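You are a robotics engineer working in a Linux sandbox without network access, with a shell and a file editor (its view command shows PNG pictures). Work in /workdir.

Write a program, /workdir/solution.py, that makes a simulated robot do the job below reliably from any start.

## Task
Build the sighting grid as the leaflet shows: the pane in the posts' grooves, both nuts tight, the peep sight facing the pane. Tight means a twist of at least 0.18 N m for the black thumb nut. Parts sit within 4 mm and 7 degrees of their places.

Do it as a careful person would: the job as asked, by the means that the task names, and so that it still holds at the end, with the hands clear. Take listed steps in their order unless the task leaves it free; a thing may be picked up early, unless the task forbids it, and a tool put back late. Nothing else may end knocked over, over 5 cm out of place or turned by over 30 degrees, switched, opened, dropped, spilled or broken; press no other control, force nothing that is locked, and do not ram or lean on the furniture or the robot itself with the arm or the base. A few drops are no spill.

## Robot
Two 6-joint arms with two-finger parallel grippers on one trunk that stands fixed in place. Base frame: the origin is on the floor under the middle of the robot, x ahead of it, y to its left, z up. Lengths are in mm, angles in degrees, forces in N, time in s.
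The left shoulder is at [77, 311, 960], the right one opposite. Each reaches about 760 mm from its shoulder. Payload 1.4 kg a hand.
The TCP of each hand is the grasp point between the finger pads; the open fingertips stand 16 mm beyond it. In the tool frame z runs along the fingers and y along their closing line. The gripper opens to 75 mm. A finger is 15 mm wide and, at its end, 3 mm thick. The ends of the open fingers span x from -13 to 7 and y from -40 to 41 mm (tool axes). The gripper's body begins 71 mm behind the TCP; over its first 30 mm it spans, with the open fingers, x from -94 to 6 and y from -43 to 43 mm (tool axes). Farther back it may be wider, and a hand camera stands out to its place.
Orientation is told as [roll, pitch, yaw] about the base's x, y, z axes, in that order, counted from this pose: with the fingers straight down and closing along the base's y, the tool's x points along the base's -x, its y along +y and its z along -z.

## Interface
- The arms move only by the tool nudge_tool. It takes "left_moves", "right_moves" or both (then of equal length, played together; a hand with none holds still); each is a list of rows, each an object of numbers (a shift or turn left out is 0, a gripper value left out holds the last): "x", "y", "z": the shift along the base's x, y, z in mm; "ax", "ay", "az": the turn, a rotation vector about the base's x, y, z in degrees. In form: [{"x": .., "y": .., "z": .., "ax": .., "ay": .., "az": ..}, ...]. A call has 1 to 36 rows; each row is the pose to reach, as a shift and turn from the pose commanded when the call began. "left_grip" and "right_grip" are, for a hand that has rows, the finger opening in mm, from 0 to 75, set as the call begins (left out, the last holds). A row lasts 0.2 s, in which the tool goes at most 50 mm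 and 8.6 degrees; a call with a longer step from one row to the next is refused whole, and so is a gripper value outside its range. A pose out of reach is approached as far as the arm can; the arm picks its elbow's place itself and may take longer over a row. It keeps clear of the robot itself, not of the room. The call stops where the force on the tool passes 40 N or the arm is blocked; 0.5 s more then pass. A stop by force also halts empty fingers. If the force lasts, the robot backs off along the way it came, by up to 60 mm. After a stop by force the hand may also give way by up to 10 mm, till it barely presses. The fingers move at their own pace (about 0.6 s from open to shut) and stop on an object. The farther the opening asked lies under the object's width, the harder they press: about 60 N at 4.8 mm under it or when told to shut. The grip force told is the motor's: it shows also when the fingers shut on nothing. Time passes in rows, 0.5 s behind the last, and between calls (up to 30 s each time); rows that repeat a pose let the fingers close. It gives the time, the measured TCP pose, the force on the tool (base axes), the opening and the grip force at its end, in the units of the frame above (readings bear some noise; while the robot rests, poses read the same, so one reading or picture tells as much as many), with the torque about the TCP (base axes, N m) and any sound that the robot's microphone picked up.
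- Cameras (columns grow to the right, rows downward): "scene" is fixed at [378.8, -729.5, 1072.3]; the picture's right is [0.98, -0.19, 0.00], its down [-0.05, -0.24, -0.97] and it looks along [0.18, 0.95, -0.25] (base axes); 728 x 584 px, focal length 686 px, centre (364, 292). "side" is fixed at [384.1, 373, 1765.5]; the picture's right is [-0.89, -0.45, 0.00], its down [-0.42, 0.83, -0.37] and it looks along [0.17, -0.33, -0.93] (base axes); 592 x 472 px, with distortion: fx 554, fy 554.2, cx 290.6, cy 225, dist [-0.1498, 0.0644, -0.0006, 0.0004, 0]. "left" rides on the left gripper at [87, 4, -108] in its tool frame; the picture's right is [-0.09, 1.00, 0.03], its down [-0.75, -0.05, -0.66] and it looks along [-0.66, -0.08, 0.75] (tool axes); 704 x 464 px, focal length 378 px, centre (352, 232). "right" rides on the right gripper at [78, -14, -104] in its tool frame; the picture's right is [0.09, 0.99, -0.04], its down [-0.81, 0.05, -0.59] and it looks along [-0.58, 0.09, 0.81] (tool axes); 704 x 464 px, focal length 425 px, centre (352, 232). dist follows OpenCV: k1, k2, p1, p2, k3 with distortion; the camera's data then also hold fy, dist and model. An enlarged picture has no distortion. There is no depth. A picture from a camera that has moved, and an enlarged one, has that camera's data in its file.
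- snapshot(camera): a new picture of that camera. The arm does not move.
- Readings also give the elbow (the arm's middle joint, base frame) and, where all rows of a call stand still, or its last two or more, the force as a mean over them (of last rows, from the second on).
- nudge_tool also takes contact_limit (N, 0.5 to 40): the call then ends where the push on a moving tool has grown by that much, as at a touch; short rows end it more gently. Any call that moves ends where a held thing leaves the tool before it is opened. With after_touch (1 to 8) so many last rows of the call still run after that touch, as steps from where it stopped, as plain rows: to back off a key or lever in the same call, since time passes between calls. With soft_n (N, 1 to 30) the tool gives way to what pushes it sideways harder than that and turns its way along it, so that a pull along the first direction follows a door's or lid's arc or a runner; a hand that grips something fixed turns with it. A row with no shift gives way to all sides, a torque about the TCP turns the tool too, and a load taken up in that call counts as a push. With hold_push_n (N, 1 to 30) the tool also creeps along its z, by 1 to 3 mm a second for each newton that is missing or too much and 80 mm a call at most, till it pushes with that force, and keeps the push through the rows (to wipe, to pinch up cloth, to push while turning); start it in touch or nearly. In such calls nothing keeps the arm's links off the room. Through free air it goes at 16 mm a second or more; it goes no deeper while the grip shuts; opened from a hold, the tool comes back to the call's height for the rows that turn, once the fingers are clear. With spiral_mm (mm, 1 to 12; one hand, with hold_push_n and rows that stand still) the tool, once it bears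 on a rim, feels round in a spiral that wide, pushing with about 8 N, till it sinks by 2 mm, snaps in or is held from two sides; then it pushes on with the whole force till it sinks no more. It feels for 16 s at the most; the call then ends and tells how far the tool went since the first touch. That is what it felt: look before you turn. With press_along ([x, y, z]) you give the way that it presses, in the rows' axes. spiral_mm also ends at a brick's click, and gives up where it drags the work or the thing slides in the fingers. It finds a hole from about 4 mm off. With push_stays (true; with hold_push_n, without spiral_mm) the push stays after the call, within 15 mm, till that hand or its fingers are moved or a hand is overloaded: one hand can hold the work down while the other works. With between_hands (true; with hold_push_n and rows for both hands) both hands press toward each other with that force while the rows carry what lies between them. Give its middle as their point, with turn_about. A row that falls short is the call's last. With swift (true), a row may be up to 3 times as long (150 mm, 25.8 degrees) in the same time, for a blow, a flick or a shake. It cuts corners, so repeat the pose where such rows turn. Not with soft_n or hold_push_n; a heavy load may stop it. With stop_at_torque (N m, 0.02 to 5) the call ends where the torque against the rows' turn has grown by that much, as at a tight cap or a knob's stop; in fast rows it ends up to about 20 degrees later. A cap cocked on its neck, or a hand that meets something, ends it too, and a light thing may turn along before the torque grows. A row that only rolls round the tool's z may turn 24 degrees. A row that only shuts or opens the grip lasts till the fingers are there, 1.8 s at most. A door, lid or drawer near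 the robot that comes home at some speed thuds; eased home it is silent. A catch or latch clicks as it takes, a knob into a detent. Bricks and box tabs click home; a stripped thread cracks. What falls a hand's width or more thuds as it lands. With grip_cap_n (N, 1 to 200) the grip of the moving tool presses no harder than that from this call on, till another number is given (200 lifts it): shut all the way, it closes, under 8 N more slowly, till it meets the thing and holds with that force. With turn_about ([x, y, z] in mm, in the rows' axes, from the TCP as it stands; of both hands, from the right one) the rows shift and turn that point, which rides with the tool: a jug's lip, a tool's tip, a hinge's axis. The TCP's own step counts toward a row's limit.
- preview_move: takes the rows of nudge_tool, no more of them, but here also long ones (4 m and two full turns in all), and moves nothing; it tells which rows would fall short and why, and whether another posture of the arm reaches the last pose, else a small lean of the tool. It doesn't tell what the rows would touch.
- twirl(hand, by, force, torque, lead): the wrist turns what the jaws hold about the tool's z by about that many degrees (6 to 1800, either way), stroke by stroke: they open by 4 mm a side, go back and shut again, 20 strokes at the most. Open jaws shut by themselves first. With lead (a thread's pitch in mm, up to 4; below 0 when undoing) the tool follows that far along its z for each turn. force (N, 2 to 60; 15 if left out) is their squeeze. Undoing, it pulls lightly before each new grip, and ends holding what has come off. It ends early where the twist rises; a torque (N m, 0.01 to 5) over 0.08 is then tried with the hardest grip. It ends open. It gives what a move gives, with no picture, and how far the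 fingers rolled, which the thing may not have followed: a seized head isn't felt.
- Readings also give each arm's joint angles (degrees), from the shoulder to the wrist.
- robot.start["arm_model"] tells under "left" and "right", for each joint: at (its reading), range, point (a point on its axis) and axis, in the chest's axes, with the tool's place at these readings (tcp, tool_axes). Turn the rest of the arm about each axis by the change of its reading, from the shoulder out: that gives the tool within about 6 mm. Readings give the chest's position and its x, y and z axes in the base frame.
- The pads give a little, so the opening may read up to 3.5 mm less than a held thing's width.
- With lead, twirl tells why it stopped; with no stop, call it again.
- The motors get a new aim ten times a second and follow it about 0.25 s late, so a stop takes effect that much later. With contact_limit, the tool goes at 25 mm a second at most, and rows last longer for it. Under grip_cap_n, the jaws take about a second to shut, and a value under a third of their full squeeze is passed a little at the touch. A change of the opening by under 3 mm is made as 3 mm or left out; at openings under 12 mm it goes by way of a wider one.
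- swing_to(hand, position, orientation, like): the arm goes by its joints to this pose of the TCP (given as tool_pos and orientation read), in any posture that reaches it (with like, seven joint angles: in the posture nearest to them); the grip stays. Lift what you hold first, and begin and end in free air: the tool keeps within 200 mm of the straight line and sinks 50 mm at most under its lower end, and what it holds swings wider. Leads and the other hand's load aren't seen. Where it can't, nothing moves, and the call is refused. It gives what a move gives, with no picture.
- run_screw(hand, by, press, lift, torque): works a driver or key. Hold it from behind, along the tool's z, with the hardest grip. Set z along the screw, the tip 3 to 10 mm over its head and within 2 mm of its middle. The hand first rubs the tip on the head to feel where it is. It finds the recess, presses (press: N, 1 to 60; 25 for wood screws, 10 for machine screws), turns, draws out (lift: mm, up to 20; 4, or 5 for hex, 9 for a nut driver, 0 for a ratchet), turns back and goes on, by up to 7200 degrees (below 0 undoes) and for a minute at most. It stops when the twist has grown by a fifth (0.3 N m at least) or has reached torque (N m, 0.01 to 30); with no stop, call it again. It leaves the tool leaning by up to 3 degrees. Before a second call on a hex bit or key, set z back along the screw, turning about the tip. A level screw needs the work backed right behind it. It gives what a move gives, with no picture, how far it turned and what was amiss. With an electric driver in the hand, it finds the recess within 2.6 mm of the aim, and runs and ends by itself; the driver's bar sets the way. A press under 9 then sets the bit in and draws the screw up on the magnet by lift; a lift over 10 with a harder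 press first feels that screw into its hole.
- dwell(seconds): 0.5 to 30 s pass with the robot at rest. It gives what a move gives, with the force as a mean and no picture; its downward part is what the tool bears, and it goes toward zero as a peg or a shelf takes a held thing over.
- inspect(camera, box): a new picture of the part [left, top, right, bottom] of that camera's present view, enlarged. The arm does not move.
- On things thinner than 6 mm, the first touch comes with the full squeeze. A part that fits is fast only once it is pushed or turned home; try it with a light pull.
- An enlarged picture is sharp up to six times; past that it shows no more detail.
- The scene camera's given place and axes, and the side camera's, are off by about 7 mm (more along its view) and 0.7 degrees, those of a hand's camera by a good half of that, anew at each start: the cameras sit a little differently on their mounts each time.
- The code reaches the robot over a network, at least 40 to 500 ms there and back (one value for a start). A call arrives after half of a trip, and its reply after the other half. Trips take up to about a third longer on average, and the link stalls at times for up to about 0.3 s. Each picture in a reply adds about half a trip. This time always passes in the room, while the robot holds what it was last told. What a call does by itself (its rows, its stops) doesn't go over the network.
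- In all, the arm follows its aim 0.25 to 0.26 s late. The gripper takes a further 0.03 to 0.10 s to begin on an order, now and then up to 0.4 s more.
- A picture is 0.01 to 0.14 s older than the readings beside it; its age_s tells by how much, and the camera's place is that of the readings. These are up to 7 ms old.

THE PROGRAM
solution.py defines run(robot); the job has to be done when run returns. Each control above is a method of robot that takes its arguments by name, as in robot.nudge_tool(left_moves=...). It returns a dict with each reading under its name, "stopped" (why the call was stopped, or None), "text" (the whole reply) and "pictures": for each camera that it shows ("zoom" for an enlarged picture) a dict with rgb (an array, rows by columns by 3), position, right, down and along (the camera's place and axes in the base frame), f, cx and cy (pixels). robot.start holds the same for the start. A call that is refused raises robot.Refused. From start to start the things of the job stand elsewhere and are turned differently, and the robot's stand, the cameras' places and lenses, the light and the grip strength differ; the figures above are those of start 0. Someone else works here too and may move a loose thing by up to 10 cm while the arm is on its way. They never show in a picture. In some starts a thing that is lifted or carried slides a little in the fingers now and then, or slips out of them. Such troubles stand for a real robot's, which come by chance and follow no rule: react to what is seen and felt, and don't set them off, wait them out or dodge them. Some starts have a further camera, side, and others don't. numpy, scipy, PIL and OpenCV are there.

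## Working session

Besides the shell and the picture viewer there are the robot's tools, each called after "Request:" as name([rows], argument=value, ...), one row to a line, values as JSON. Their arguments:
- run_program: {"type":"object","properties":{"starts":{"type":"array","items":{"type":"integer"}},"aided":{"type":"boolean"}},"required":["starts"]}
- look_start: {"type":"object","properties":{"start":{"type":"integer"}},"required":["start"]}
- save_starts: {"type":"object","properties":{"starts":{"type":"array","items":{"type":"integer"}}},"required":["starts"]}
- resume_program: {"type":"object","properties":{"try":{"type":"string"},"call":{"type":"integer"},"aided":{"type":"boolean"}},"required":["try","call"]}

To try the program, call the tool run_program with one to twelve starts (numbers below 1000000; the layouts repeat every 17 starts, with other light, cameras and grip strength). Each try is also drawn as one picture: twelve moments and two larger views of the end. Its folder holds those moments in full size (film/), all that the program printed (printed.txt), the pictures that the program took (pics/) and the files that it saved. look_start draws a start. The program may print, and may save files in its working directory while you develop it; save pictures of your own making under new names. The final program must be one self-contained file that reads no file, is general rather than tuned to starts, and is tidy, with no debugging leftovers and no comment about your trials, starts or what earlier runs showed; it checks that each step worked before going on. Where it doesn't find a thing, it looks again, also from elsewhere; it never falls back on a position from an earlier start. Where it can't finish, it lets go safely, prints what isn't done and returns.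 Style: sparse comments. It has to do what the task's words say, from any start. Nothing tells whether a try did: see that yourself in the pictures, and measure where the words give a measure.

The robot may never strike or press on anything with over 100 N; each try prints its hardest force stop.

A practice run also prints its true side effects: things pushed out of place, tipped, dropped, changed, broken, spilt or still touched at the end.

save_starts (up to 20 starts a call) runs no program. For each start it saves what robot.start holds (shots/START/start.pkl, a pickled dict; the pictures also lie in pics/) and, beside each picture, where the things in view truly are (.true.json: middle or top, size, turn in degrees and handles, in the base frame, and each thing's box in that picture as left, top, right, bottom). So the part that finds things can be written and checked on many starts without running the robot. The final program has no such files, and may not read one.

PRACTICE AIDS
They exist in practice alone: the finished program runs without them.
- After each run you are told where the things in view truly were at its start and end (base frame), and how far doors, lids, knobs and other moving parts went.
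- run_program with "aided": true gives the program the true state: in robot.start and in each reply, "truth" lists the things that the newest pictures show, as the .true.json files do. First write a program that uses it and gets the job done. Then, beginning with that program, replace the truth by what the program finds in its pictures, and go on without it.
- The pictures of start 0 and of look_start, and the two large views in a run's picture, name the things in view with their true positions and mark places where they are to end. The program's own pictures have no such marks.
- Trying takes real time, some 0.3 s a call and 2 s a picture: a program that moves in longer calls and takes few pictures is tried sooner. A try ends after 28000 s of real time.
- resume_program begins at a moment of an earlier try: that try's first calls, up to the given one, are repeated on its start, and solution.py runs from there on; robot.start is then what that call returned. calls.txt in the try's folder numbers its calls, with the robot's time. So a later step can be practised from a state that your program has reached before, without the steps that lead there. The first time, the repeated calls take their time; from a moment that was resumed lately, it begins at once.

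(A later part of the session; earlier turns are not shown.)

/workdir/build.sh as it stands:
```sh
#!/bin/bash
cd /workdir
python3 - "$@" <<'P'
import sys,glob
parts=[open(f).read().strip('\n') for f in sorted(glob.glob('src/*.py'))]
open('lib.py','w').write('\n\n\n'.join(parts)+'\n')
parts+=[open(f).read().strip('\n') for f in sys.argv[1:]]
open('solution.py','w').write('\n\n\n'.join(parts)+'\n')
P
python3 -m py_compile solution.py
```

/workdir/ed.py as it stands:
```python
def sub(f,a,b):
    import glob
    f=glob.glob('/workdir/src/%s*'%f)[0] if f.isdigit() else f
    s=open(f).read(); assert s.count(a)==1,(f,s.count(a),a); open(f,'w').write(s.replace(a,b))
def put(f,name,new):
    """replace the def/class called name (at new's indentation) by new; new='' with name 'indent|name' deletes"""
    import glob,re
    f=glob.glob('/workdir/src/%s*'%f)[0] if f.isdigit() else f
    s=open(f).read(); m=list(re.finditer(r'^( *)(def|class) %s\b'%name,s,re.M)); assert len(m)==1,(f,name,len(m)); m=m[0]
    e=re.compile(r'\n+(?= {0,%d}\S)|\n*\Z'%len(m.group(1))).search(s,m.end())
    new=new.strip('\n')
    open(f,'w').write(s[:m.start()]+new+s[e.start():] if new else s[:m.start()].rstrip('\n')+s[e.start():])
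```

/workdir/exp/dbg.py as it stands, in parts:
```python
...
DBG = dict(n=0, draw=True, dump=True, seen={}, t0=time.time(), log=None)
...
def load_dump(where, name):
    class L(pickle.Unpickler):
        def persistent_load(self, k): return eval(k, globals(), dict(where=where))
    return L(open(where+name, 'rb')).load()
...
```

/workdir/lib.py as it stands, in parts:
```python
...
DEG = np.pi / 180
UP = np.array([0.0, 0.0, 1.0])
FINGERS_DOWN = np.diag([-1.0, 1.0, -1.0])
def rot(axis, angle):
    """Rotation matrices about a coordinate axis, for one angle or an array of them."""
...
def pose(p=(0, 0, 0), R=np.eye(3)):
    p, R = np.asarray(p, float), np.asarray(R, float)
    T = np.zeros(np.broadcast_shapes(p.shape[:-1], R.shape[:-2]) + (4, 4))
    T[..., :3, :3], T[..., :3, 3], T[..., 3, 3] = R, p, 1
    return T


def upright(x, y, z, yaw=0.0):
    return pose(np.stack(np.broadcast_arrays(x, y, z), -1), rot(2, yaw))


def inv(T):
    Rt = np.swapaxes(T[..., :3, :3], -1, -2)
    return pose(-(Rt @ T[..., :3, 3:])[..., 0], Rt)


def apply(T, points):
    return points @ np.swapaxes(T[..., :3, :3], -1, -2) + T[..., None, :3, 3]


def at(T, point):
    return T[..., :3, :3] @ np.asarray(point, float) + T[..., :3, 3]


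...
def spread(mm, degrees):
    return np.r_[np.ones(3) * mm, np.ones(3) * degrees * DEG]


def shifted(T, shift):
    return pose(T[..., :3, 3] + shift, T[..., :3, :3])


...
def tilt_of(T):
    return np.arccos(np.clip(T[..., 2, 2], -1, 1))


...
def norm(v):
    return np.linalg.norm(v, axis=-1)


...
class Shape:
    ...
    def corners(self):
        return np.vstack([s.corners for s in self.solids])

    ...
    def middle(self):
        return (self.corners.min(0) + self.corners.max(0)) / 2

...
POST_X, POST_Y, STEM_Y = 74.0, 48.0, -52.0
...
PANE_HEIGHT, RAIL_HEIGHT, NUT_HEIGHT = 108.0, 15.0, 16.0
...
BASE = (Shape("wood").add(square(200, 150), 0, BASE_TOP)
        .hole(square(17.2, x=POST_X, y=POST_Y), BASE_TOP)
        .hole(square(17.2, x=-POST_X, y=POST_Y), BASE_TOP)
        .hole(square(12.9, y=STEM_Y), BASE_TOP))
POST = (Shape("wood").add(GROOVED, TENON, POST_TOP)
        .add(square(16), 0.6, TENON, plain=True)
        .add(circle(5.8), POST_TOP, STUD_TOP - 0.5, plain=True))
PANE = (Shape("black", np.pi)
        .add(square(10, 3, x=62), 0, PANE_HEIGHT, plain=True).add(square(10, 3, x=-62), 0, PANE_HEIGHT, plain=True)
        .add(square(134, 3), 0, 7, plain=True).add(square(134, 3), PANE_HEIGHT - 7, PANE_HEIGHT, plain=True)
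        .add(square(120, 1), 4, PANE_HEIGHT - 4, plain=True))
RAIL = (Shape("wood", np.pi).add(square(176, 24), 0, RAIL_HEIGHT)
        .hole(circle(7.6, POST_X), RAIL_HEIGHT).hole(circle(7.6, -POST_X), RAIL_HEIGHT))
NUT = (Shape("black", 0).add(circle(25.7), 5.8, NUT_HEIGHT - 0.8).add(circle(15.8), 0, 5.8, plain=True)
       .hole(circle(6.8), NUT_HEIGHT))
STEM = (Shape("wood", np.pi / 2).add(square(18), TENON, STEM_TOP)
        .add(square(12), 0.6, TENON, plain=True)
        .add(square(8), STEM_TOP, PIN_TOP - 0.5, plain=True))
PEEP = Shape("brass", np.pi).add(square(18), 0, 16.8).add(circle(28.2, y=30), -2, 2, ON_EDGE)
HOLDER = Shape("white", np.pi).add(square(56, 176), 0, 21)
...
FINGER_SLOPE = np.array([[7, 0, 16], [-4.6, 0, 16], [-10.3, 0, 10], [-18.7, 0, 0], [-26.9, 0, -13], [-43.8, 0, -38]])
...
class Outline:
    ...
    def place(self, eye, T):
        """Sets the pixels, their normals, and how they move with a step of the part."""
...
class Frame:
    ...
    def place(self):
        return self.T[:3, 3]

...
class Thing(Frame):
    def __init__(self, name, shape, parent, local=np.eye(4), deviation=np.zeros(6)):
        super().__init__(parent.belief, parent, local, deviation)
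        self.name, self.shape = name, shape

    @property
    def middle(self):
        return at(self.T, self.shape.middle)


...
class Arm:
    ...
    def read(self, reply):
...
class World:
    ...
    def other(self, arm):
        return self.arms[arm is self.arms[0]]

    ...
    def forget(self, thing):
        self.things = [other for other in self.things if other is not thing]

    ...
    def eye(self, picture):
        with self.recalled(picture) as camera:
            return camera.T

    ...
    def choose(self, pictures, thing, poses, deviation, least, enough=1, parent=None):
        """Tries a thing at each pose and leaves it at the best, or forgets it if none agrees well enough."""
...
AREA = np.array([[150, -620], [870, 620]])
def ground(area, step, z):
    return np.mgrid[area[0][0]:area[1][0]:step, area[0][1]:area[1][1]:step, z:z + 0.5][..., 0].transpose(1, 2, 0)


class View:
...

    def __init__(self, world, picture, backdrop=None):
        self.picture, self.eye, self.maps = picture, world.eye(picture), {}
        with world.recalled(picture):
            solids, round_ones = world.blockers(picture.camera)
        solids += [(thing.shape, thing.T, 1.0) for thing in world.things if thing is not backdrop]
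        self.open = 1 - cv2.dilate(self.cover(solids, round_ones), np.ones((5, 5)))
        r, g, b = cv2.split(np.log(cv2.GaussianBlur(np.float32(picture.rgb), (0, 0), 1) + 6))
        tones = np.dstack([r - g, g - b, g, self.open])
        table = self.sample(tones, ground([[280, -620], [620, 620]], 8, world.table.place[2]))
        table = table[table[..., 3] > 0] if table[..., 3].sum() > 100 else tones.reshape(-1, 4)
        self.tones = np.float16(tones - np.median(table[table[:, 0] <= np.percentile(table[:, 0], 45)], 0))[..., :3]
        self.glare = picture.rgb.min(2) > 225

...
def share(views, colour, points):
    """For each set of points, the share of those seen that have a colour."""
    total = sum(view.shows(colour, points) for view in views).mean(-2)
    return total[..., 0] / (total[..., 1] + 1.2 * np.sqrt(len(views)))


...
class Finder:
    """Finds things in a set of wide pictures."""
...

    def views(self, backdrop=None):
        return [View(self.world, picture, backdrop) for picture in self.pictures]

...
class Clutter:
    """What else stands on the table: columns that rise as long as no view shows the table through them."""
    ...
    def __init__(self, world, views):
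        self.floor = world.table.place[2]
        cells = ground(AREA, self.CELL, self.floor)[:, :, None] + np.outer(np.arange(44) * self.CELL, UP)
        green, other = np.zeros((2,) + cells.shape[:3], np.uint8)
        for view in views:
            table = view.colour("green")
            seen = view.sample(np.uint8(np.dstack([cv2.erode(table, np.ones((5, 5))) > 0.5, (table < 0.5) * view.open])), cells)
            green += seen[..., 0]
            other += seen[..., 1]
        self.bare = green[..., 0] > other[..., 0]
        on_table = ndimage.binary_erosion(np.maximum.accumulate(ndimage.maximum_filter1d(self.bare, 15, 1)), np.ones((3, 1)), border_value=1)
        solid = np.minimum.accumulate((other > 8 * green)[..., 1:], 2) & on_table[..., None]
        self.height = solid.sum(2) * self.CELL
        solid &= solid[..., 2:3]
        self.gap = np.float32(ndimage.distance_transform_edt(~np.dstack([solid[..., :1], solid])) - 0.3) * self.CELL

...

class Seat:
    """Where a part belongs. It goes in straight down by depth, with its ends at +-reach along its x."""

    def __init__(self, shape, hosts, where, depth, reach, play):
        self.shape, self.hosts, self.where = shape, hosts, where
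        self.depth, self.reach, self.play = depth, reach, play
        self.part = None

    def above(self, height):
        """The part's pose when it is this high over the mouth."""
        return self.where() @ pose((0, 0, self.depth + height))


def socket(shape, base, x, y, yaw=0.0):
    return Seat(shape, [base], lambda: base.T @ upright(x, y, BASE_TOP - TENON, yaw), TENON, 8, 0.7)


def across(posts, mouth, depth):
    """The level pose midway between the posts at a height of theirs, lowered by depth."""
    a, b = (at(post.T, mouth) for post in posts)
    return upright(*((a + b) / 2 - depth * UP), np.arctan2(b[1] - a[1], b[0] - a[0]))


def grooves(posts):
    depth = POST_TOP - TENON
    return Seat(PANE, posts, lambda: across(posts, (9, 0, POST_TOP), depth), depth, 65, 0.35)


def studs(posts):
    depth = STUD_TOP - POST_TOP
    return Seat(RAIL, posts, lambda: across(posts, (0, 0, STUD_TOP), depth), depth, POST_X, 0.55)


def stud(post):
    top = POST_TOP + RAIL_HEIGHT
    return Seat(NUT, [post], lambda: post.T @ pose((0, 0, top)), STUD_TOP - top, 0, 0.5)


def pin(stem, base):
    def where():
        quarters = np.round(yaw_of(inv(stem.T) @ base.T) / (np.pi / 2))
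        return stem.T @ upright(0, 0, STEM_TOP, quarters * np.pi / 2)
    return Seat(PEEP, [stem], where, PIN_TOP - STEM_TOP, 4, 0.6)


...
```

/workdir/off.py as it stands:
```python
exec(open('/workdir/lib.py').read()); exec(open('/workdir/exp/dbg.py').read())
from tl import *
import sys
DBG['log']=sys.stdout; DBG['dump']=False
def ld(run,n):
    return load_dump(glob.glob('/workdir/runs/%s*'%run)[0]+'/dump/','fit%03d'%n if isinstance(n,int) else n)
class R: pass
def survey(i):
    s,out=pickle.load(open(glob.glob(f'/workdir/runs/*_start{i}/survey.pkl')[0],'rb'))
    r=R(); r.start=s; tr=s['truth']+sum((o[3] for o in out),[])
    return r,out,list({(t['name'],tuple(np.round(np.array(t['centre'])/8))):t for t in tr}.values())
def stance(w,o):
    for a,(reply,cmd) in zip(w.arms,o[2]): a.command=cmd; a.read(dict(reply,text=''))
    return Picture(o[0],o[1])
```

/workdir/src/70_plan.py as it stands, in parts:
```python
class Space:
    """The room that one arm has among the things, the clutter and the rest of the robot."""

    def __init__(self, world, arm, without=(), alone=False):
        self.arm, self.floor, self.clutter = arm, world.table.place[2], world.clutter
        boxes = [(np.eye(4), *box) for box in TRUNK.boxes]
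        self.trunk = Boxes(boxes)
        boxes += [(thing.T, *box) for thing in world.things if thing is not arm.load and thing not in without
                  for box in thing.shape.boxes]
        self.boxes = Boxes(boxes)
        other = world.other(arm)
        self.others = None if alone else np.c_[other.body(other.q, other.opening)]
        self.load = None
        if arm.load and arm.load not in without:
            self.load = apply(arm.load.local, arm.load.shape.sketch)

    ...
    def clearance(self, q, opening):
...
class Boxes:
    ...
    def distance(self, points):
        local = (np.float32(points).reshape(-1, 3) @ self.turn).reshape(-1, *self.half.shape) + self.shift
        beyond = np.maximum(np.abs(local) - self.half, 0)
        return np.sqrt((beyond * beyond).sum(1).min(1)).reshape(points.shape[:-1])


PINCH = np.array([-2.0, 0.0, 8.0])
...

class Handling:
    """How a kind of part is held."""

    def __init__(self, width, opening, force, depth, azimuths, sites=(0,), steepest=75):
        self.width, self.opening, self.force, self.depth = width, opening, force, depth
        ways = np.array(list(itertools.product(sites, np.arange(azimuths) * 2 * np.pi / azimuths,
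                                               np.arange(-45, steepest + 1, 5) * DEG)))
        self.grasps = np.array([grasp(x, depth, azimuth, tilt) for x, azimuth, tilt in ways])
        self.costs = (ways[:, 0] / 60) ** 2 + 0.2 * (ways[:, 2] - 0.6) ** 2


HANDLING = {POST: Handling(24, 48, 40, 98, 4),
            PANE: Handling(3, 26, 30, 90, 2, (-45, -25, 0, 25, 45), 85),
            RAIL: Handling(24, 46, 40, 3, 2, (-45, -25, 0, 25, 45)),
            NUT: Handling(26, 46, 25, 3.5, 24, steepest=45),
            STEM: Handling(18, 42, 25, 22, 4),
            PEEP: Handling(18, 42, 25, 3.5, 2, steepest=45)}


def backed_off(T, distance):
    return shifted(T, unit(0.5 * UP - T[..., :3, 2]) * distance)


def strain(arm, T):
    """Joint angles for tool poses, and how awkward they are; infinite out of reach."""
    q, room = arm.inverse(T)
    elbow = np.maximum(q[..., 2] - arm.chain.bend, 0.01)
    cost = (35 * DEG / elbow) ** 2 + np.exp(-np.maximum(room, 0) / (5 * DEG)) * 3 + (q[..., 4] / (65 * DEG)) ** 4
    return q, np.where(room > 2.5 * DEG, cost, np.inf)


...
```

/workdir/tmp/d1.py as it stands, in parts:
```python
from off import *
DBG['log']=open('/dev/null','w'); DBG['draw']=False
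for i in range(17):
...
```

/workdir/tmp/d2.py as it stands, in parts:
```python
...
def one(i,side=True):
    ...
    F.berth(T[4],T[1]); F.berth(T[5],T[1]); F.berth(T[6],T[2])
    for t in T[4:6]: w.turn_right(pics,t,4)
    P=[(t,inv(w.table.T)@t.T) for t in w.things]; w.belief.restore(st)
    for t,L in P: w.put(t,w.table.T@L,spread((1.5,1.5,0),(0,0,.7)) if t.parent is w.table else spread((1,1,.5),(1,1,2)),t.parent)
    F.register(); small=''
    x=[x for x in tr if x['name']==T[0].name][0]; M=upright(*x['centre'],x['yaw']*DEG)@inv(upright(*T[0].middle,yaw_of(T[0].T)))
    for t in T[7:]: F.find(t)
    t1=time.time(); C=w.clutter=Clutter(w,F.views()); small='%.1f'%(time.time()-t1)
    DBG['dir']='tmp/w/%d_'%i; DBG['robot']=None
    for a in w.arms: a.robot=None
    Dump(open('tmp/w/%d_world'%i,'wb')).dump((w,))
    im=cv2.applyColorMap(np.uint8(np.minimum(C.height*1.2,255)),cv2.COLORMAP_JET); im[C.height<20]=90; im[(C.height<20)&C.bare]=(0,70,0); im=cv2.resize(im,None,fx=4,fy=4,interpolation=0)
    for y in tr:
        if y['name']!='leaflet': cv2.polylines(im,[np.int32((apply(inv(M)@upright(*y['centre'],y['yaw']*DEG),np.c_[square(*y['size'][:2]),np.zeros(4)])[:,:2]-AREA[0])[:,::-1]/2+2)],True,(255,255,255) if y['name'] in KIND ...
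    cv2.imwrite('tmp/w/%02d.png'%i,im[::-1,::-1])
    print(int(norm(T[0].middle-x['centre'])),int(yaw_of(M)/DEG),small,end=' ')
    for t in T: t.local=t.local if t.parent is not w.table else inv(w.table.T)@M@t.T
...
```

View /workdir/tmp/a.png

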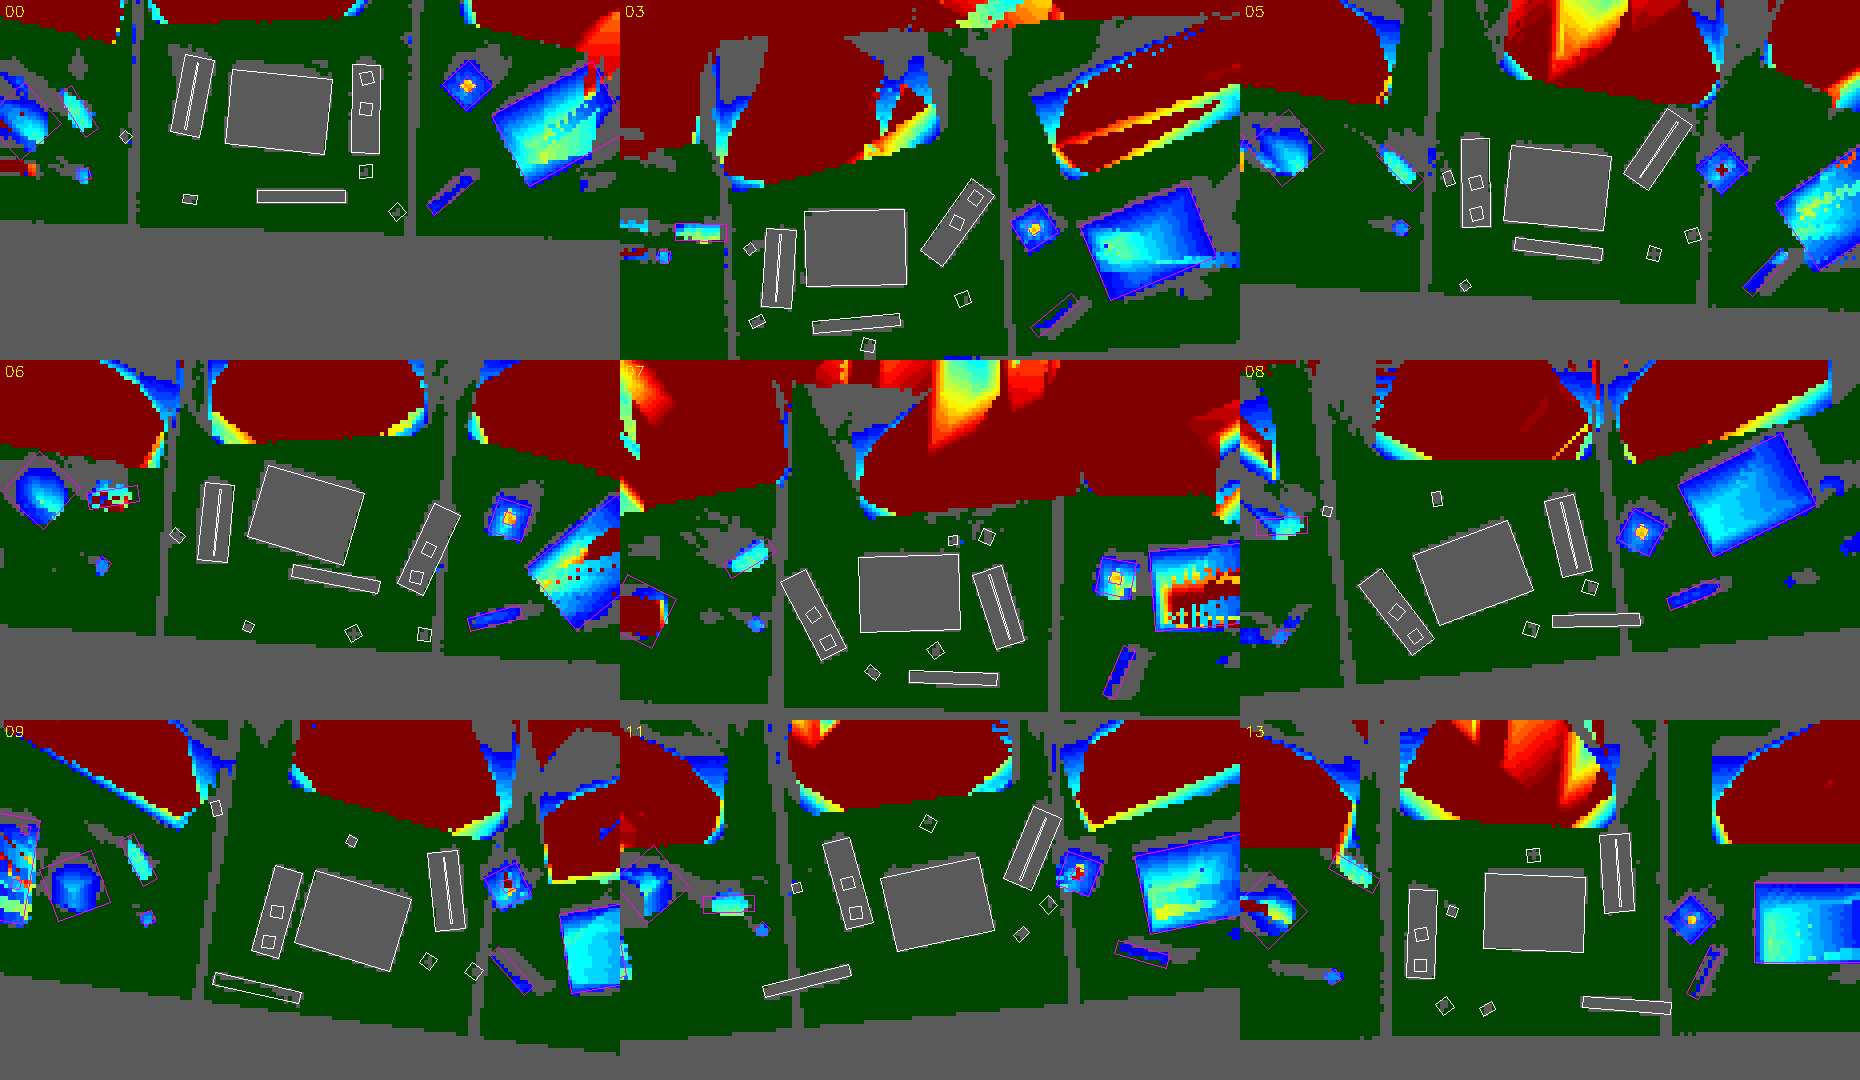

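```bash
cd /workdir && python3 - <<'E'
from ed import *
sub('65','''        self.height = solid.sum(2) * self.CELL
''','''        # Wide things that show no top are the leaflets, which lean back.
        leaning = ndimage.binary_opening(solid[..., 24], np.ones((7, 1)))
        solid &= np.arange(solid.shape[2]) < np.where(leaning, 2 + 1.8 * np.cumsum(leaning, 0), np.inf)[..., None]
''')
sub('65','''        self.bare = green[..., 0] > other[..., 0]
        on_table = ndimage.binary_erosion(np.maximum.accumulate(ndimage.maximum_filter1d(self.bare, 15, 1)), np.ones((3, 1)), border_value=1)
''','''        on_table = np.maximum.accumulate(ndimage.maximum_filter1d(green[..., 0] > other[..., 0], 15, 1))
        on_table = ndimage.minimum_filter1d(on_table, 3, 0)
        self.room = ndimage.distance_transform_edt(on_table & (green[..., 0] >= other[..., 0])) * self.CELL
''')
put('65','berth','''
    def among(self, thing, seats):
        """Looks for a part in the seats where it may stand."""
        world, shape = self.world, thing.shape
        world.forget(thing)
        for seat in seats:
            host, T = seat.hosts[0], seat.where()
            if share(self.views(seat.hosts + [host.parent]), shape.colour, apply(T, shape.core)) > 0.5:
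                if world.choose(self.pictures, thing, [T], spread(1, (2, 2, 8 if shape is POST else 2)), 0.3, 1, seat.holder):
                    thing.seat = seat
                    return True
        return False
''')
sub('65','def views(self, backdrop=None)','def views(self, backdrop=())')
sub('65','picture, backdrop=None)','picture, backdrop=())')
sub('65','if thing is not backdrop]','if thing not in backdrop]')
sub('40','''        self.name, self.shape = name, shape
''','''        self.name, self.shape, self.seat = name, shape, None
''')
put('70','grasp','''
def grasp(x, z, azimuth, tilt, reach=np.inf):
    """The tool's pose in a thing's frame when the fingertips go down to z, and at most reach past its middle."""
    R = rot(1, -tilt) @ FINGERS_DOWN
    tip = (FINGER_SLOPE[:4] - PINCH) @ R.T
    back = np.sign(tilt) * max((np.sign(tilt) * tip[:, 0]).max() - reach, 0)
    return upright(x, 0, z - tip[:, 2].min(), azimuth) @ pose((-back, 0, 0), R) @ pose(-PINCH)
''')
put('70','Handling','''
class Handling:
    """How a kind of part is held. Shallow grasps serve to stand a lying part up."""

    def __init__(self, width, opening, force, depth, azimuths, sites=(0,), steepest=75, may_lie=False):
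        self.width, self.opening, self.force = width, opening, force
        tilts = [(tilt * DEG, np.inf) for tilt in range(-45, steepest + 1, 5)]
        tilts += [(tilt * DEG, width / 2 - 3) for tilt in np.arange(-90, 91, 7.5) if may_lie and abs(tilt) > 25]
        ways = [(x, depth, 2 * np.pi * k / azimuths, *tilt) for x in sites for k in range(azimuths) for tilt in tilts]
        self.grasps = np.array([grasp(*way) for way in ways])
        self.costs = np.array([(x / 60) ** 2 + 0.2 * (tilt - 0.6) ** 2 + 1.5 * np.isfinite(reach) for x, _, _, tilt, reach in ways])

    def also_upside_down(self, height):
        self.grasps = np.vstack([self.grasps, pose((0, 0, height), rot(0, np.pi)) @ self.grasps])
        self.costs = np.r_[self.costs, self.costs + 0.5]
        return self
''')
s=open('src/70_plan.py').read(); a=s.index('HANDLING = '); b=s.index('\n\n\ndef backed_off')
open('src/70_plan.py','w').write(s[:a]+'''HANDLING = {POST: Handling(24, 48, 40, 98, 4, may_lie=True),
            PANE: Handling(3, 26, 30, 90, 2, (-45, -25, 0, 25, 45), 85),
            RAIL: Handling(24, 46, 40, 3, 2, (-45, -25, 0, 25, 45)),
            NUT: Handling(26, 46, 25, 3.5, 12, steepest=50, may_lie=True).also_upside_down(NUT_HEIGHT),
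            STEM: Handling(18, 42, 25, 22, 4, may_lie=True),
            PEEP: Handling(18, 42, 25, 3.5, 4, steepest=50, may_lie=True)}'''+s[b:])
put('70','rate','''
def rate(space, shape, T, lift):
    """The cost of each grasp for taking or leaving a part at T, lifting it straight by lift."""
    how = HANDLING[shape]
    tool = T @ how.grasps
    q, cost = strain(space.arm, np.stack([tool, shifted(tool, lift * UP), backed_off(tool, 25), backed_off(tool, 50)], 1))
    cost = np.where((tool[:, 2, 2] < 0.1) & (np.abs(tool[:, 2, 1]) < 0.3), cost @ [0.45, 0.45, 0.05, 0.05], np.inf)
    good = np.isfinite(cost)
    if good.any():
        gap = space.clearance(q[good].reshape(-1, 6), how.opening).reshape(-1, 4).min(1)
        hand = space.arm.hand(how.width + 6)
        own = Boxes([(np.eye(4), *box) for box in shape.boxes]).distance(apply(how.grasps[good], hand[:, :3])) - hand[:, 3]
        cost[good] += np.where(np.minimum(gap, own.min(1)) > 1.5, 2 * np.exp(-np.maximum(gap, 0) / 3), np.inf)
    return cost
''')
sub('70','def __init__(self, world, arm, without=(), alone=False):','def __init__(self, world, arm, without=(), alone=False, planned=()):')
sub('70','self.boxes = Boxes(boxes)\n        other','self.boxes = Boxes(boxes + list(planned))\n        other')
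put('75','Seat','''
class Seat:
    """Where a part can stay. It goes in straight down by depth, with its ends at +-reach along its x."""

    def __init__(self, shape, hosts, where, depth=0.0, reach=0.0, play=1.0):
        self.shape, self.hosts, self.where = shape, hosts, where
        self.depth, self.reach, self.play = depth, reach, play

    @property
    def holder(self):
        """What a part in this seat moves with."""
        return self.hosts[0] if len(self.hosts) == 1 else self.hosts[0].parent

    def above(self, height):
        """The part's pose when it is this high over the mouth."""
        T = self.where()
        return shifted(T, (self.depth + height) * (T[:3, 2] if self.hosts else UP))

    def poses(self):
        """All the poses in which the part fills the seat."""
        return self.where() @ upright(0, 0, 0, np.arange(0, 6.28, self.shape.period or np.pi / 6))


def spot(shape, table, T):
    local = inv(table.T) @ T
    return Seat(shape, [], lambda: table.T @ local)


def berth(host, index, yaw=0.0):
    shape, local = host.shape.berths[index]
    depth = host.shape.corners[:, 2].max() - local[2, 3]
    return Seat(shape, [host], lambda: host.T @ local @ upright(0, 0, 0, yaw), depth, *((8, 1.0) if shape is POST else (65, 0.5)))
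''')
E
cat > src/78_choice.py <<'E'
class Move:
    """One arm takes a thing with a grasp and leaves it in a seat, turned like target."""

    def __init__(self, cost, arm, thing, grip, seat, target):
        self.cost, self.arm, self.thing, self.grip, self.seat = cost, arm, thing, grip, seat
        self.turn = inv(seat.where()) @ target

    @property
    def target(self):
        return self.seat.where() @ self.turn


def lift_for(thing):
    return 16 + max(thing.seat.depth if thing.seat else 0, 12)


class Choice:
    """The ways in which the two arms can move one thing."""

    REGRASP = 2.5

    def __init__(self, world, thing, failed=(), planned=()):
        self.world, self.thing, self.how = world, thing, HANDLING[thing.shape]
        self.spaces = [Space(world, arm, [thing], True, planned) for arm in world.arms]
        self.own = np.tile(self.how.costs, (2, 1))
        for move in failed:
            if move.thing is thing:
                apart = norm((self.how.grasps - move.grip)[:, :3].reshape(-1, 12) / np.tile((0.3, 0.3, 0.3, 30), 3))
                self.own[world.arms.index(move.arm)] += 0.2 + 0.8 * np.exp(-apart ** 2)
        self.taking = 0.5 * self.costs(thing.T, lift_for(thing)) + self.own

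    def costs(self, T, lift):
        return np.array([rate(space, self.thing.shape, T, lift) for space in self.spaces])

    def best(self, ends, leaving):
        """The cheapest move to one of the ends (seat, pose), with the costs of leaving the thing there."""
        total = self.taking + leaving
        end, arm, grip = np.unravel_index(total.argmin(), total.shape)
        return Move(total.min(), self.world.arms[arm], self.thing, self.how.grasps[grip], *ends[end])

    def spots(self, rests):
        """Seats on free parts of the table within easy reach."""
        world, shape = self.world, self.thing.shape
        cells = ground(AREA, world.clutter.CELL, world.table.place[2])
        room = np.minimum(world.clutter.room, self.spaces[0].boxes.distance(cells + 10 * UP)) - shape.radius
        seats = []
        for wish in ((340, 0), (340, 170), (340, -170), (320, 320), (320, -320)):
            cost = np.where(room > 12, norm(cells[..., :2] - wish) + 3 * np.maximum(55 - room, 0), np.inf)
            if cost.min() < 300:
                cell = cells[np.unravel_index(cost.argmin(), cost.shape)]
                seats += [spot(shape, world.table, upright(*cell, yaw) @ rest)
                          for rest, period in rests for yaw in np.arange(0, period or 0.1, np.pi / 6)]
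        return seats

    def aside(self):
        """The best move to a free spot."""
        ends = [(seat, T) for seat in self.spots(self.thing.shape.rests[:1]) for T in seat.poses()]
        return self.best(ends, np.array([self.costs(T, 28) for _, T in ends])) if ends else None

    def toward(self, seat, stopovers=None):
        """The move into a seat, or with stopovers the first of several if that is much easier."""
        ends = [(seat, T) for T in seat.poses()]
        direct = np.array([self.costs(T, seat.depth + 10) for _, T in ends])
        if stopovers is None:
            return self.best(ends, direct)
        shape = self.thing.shape
        rests = [rest for rest in shape.rests if tilt_of(self.thing.T) > 0.5 or tilt_of(rest[0]) < 0.5]
        stops = [(stop, T) for stop in stopovers + self.spots(rests) for T in stop.poses()]
        if not stops:
            return self.best(ends, direct)
        there = np.array([0.5 * self.costs(T, stop.depth + 20) for stop, T in stops])
        leaving = direct
        for _ in range(3):
            onward = (there + self.own + leaving.min(0)).min((1, 2))
            leaving = np.vstack([direct, there + self.REGRASP + onward[:, None, None]])
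        return self.best(ends + stops, leaving)
E
./build.sh; cat > tmp/p3.py <<'E'
from off import *
DBG['log']=open('/dev/null','w')
def desc(m): 
    T=m.thing.T@m.grip; Q=m.target@m.grip
    return '%.1f %s t%d%s'%(m.cost,m.arm.side[0],np.arctan2(-Q[2,0],-Q[2,2])/DEG+.5,'' if m.thing.shape not in (PANE,RAIL) else ' x%d'%at(m.grip,PINCH)[0])
for i in SET:
    w=load_dump('tmp/w/%d_'%i,'world')[0]; g=lambda s:[t for t in w.things if t.shape is s]; B=g(BASE)[0]; t0=time.time()
    r,out,tr=survey(i); pics=[]
    for o in out[:1]+out[2:]: p=stance(w,o); p.stances=w.stances; pics.append(p)
    w.clutter=Clutter(w,Finder(w,pics).views())
    for t in w.things: t.seat=None
    out=[]
    for t in g(RAIL)+g(NUT)+g(STEM)+g(PEEP):
        now=Choice(w,t); keep=w.things; w.things=[x for x in keep if x.shape not in (POST,PANE)]
        later=Choice(w,t,planned=[(B.T,np.array([-88,36,0]),np.array([88,60,165]))]); w.things=keep
        if later.taking.min()>now.taking.min()+1:
            m=now.aside(); out.append('ASIDE %s %.1f>%.1f %s'%(t.name[-4:],later.taking.min(),now.taking.min(),desc(m))); w.put(t,m.target,np.zeros(6))
    def do(things,seat,stops=lambda:[]):
        s=''
        for k in range(4):
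            C=[Choice(w,t) for t in things]; m=min((c.toward(seat) for c in C),key=lambda m:m.cost)
            if m.cost>5: s+='[%.1f]'%m.cost; m=min((c.toward(seat,stops()) for c in C),key=lambda m:m.cost)
            s+=desc(m)+' '
            if not np.isfinite(m.cost): s+='**pick%s put%s'%(C[0].taking.min(1).round(1),np.min([C[0].costs(T,seat.depth+10).min(1) for T in seat.poses()],0).round(1))
            w.put(m.thing,m.target,np.zeros(6),B); m.thing.seat=m.seat
            if m.seat is seat: break
        out.append(m.thing.name[-4:]+' '+s.strip()); things.remove(m.thing); return m.thing
    P=g(POST); H=g(HOLDER)[0]; posts=[]
    for x,yaw in ((-POST_X,0),(POST_X,np.pi)):
        posts.append(do(P,socket(POST,B,x,POST_Y,yaw),lambda:[socket(POST,B,x,POST_Y,k*np.pi/2) for k in range(4)]))
    do(g(PANE),grooves(posts)); do(g(RAIL),studs(posts)); N=g(NUT); do(N,stud(posts[0])); do(N,stud(posts[1]))
    stem=do(g(STEM),socket(STEM,B,0,STEM_Y)); do(g(PEEP),pin(stem,B))
    print(i,'|'.join(out),round(time.time()-t0),flush=True)
E
export OMP_NUM_THREADS=1 OPENBLAS_NUM_THREADS=1; (echo "SET=range(0,17,2)"; cat tmp/p3.py) | python3 - & (echo "SET=range(1,17,2)"; cat tmp/p3.py) | python3 - ; wait
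```

```text
1 post 0.4 l t35|post 0.5 l t45|pane 0.5 r t40 x0|rail 0.7 r t40 x0| nut 0.7 l t50| nut 0.7 r t30|stem 0.4 l t30|ight 0.6 r t45 4
0 post 2.4 l t75|post [inf]inf l t-44 **pick[inf 0.2] put[0.6 0.6]|pane [inf]inf l t-44 x-45 **pick[0.2 inf] put[inf inf]|rail [inf]inf l t-44 x-45 **pick[0.5 0.5] put[inf inf]| nut 4.3 l t53| nut [inf]inf l t-44 **pick[0.7 0.3] put[0.8 0.7]|stem 0.6 l t50|ight 1.4 l t30 5
2 post 0.3 l t50|post 0.5 r t30|pane 0.5 l t35 x0|rail 0.8 r t45 x0| nut 0.8 r t45| nut 0.9 r t50|stem 0.4 l t30|ight 0.7 r t50 4
3 post 0.4 l t35|post 0.2 l t45|pane 0.3 l t30 x0|rail [inf]inf l t-44 x-45 **pick[inf inf] put[0.2 0.4]| nut 0.6 l t35| nut [inf]inf l t-44 **pick[inf inf] put[0.2 0.3]|stem 0.4 l t25|ight 0.6 l t0 10
4 post 1.9 r t60|post 0.5 r t55|pane [inf]inf l t-44 x-45 **pick[inf  0.] put[inf 1.7]|rail [inf]inf l t-44 x-45 **pick[0.4 0.3] put[inf 1.2]| nut 0.9 r t50| nut 0.7 r t50|stem 0.5 r t40|ight 0.7 r t30 5
6 post 0.8 l t75|post 0.4 r t50|pane 2.5 r t70 x25|rail 4.2 r t40 x-45| nut 1.3 l t50| nut 1.6 r t30|stem 0.5 r t50|ight 0.7 l t30 3
5 post 0.6 l t45|post 0.3 l t40|pane 0.5 r t40 x0|rail 0.7 r t40 x0| nut 0.6 r t40| nut 0.7 r t45|stem 1.0 r t45|ight [inf]4.1 l t20 0.9 r t45 5
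8 post 0.3 l t25|post 0.4 l t40|pane 1.1 l t45 x0|rail 0.7 l t35 x0| nut 0.6 l t40| nut 0.7 l t50|stem 0.7 l t35|ight 1.4 l t30 4
7 post 0.7 l t-19|post 0.3 r t55|pane 0.6 r t40 x0|rail 0.7 l t30 x0| nut 0.6 l t45| nut 0.6 r t40|stem 2.1 r t-9|ight 0.5 l t30 4
9 post 0.3 l t60|post 0.4 r t45|pane 0.5 r t40 x0|rail 0.7 r t40 x0| nut 0.7 r t45| nut 0.6 r t40|stem 0.8 r t45|ight 1.2 l t50 3
10 ASIDE ight inf>0.6 1.3 l t40|post 0.6 r t55|post 0.6 r t35|pane 1.7 l t60 x-25|rail 0.9 r t45 x0| nut 0.7 l t45| nut 0.7 r t45|stem 0.4 l t40|ight 0.5 l t30 5
12 post 0.3 r t45|post 0.3 r t25|pane 0.7 l t45 x0|rail 1.6 r t25 x25| nut 0.6 r t45| nut 1.0 r t-29|stem 0.4 r t35|ight 0.6 l t30 4
11 post 0.3 l t45|post 0.4 r t70|pane 2.4 l t75 x25|rail 1.2 l t50 x0| nut 1.0 r t50| nut [inf]inf l t-44 **pick[inf inf] put[0.3 0.6]|stem 0.7 l t50|ight 0.5 r t30 7
14 post [inf]3.2 l t40 0.5 l t45|post 0.4 r t45|pane 3.4 r t45 x-45|rail 1.0 l t50 x0| nut 0.6 l t50| nut 1.0 r t45|stem 0.5 l t40|ight 0.6 l t30 4
13 ASIDE  nut inf>0.6 1.2 l t40|post 0.4 l t40|post 0.7 r t70|pane 1.4 r t60 x-25|rail 1.3 r t50 x0| nut 0.7 l t45| nut 0.7 r t50|stem 0.5 l t40|ight 0.6 l t30 7
16 post 0.2 r t30|post 0.3 r t35|pane 0.3 r t40 x0|rail 0.5 r t35 x0| nut 0.5 r t25| nut 0.6 r t30|stem 0.6 r t40|ight [inf]3.7 r t30 0.5 r t30 6
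15 post 0.4 l t35|post 0.9 l t40|pane 1.8 l t60 x-25|rail 0.8 l t40 x0| nut 0.6 l t45| nut 0.7 l t50|stem [inf]inf l t-44 **pick[inf inf] put[0.4 0.4]|ight 0.5 l t30 7
```

```bash
cd /workdir && wc -l src/*.py && cat build.sh ed.py
```

```text
  111 src/10_geom.py
   60 src/15_kin.py
  102 src/20_shapes.py
   67 src/25_parts.py
  171 src/30_vision.py
  182 src/40_belief.py
  224 src/50_arm.py
  171 src/60_world.py
  200 src/65_search.py
  143 src/70_plan.py
   63 src/75_seats.py
   76 src/78_choice.py
  176 src/80_work.py
 1746 total
#!/bin/bash
cd /workdir
python3 - "$@" <<'P'
import sys,glob
parts=[open(f).read().strip('\n') for f in sorted(glob.glob('src/*.py'))]
open('lib.py','w').write('\n\n\n'.join(parts)+'\n')
parts+=[open(f).read().strip('\n') for f in sys.argv[1:]]
open('solution.py','w').write('\n\n\n'.join(parts)+'\n')
P
python3 -m py_compile solution.py
def sub(f,a,b):
    import glob
    f=glob.glob('/workdir/src/%s*'%f)[0] if f.isdigit() else f
    s=open(f).read(); assert s.count(a)==1,(f,s.count(a),a); open(f,'w').write(s.replace(a,b))
def put(f,name,new):
    """replace the def/class called name (at new's indentation) by new; new='' with name 'indent|name' deletes"""
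    import glob,re
    f=glob.glob('/workdir/src/%s*'%f)[0] if f.isdigit() else f
    s=open(f).read(); m=list(re.finditer(r'^( *)(def|class) %s\b'%name,s,re.M)); assert len(m)==1,(f,name,len(m)); m=m[0]
    e=re.compile(r'\n+(?= {0,%d}\S)|\n*\Z'%len(m.group(1))).search(s,m.end())
    new=new.strip('\n')
    open(f,'w').write(s[:m.start()]+new+s[e.start():] if new else s[:m.start()].rstrip('\n')+s[e.start():])
```

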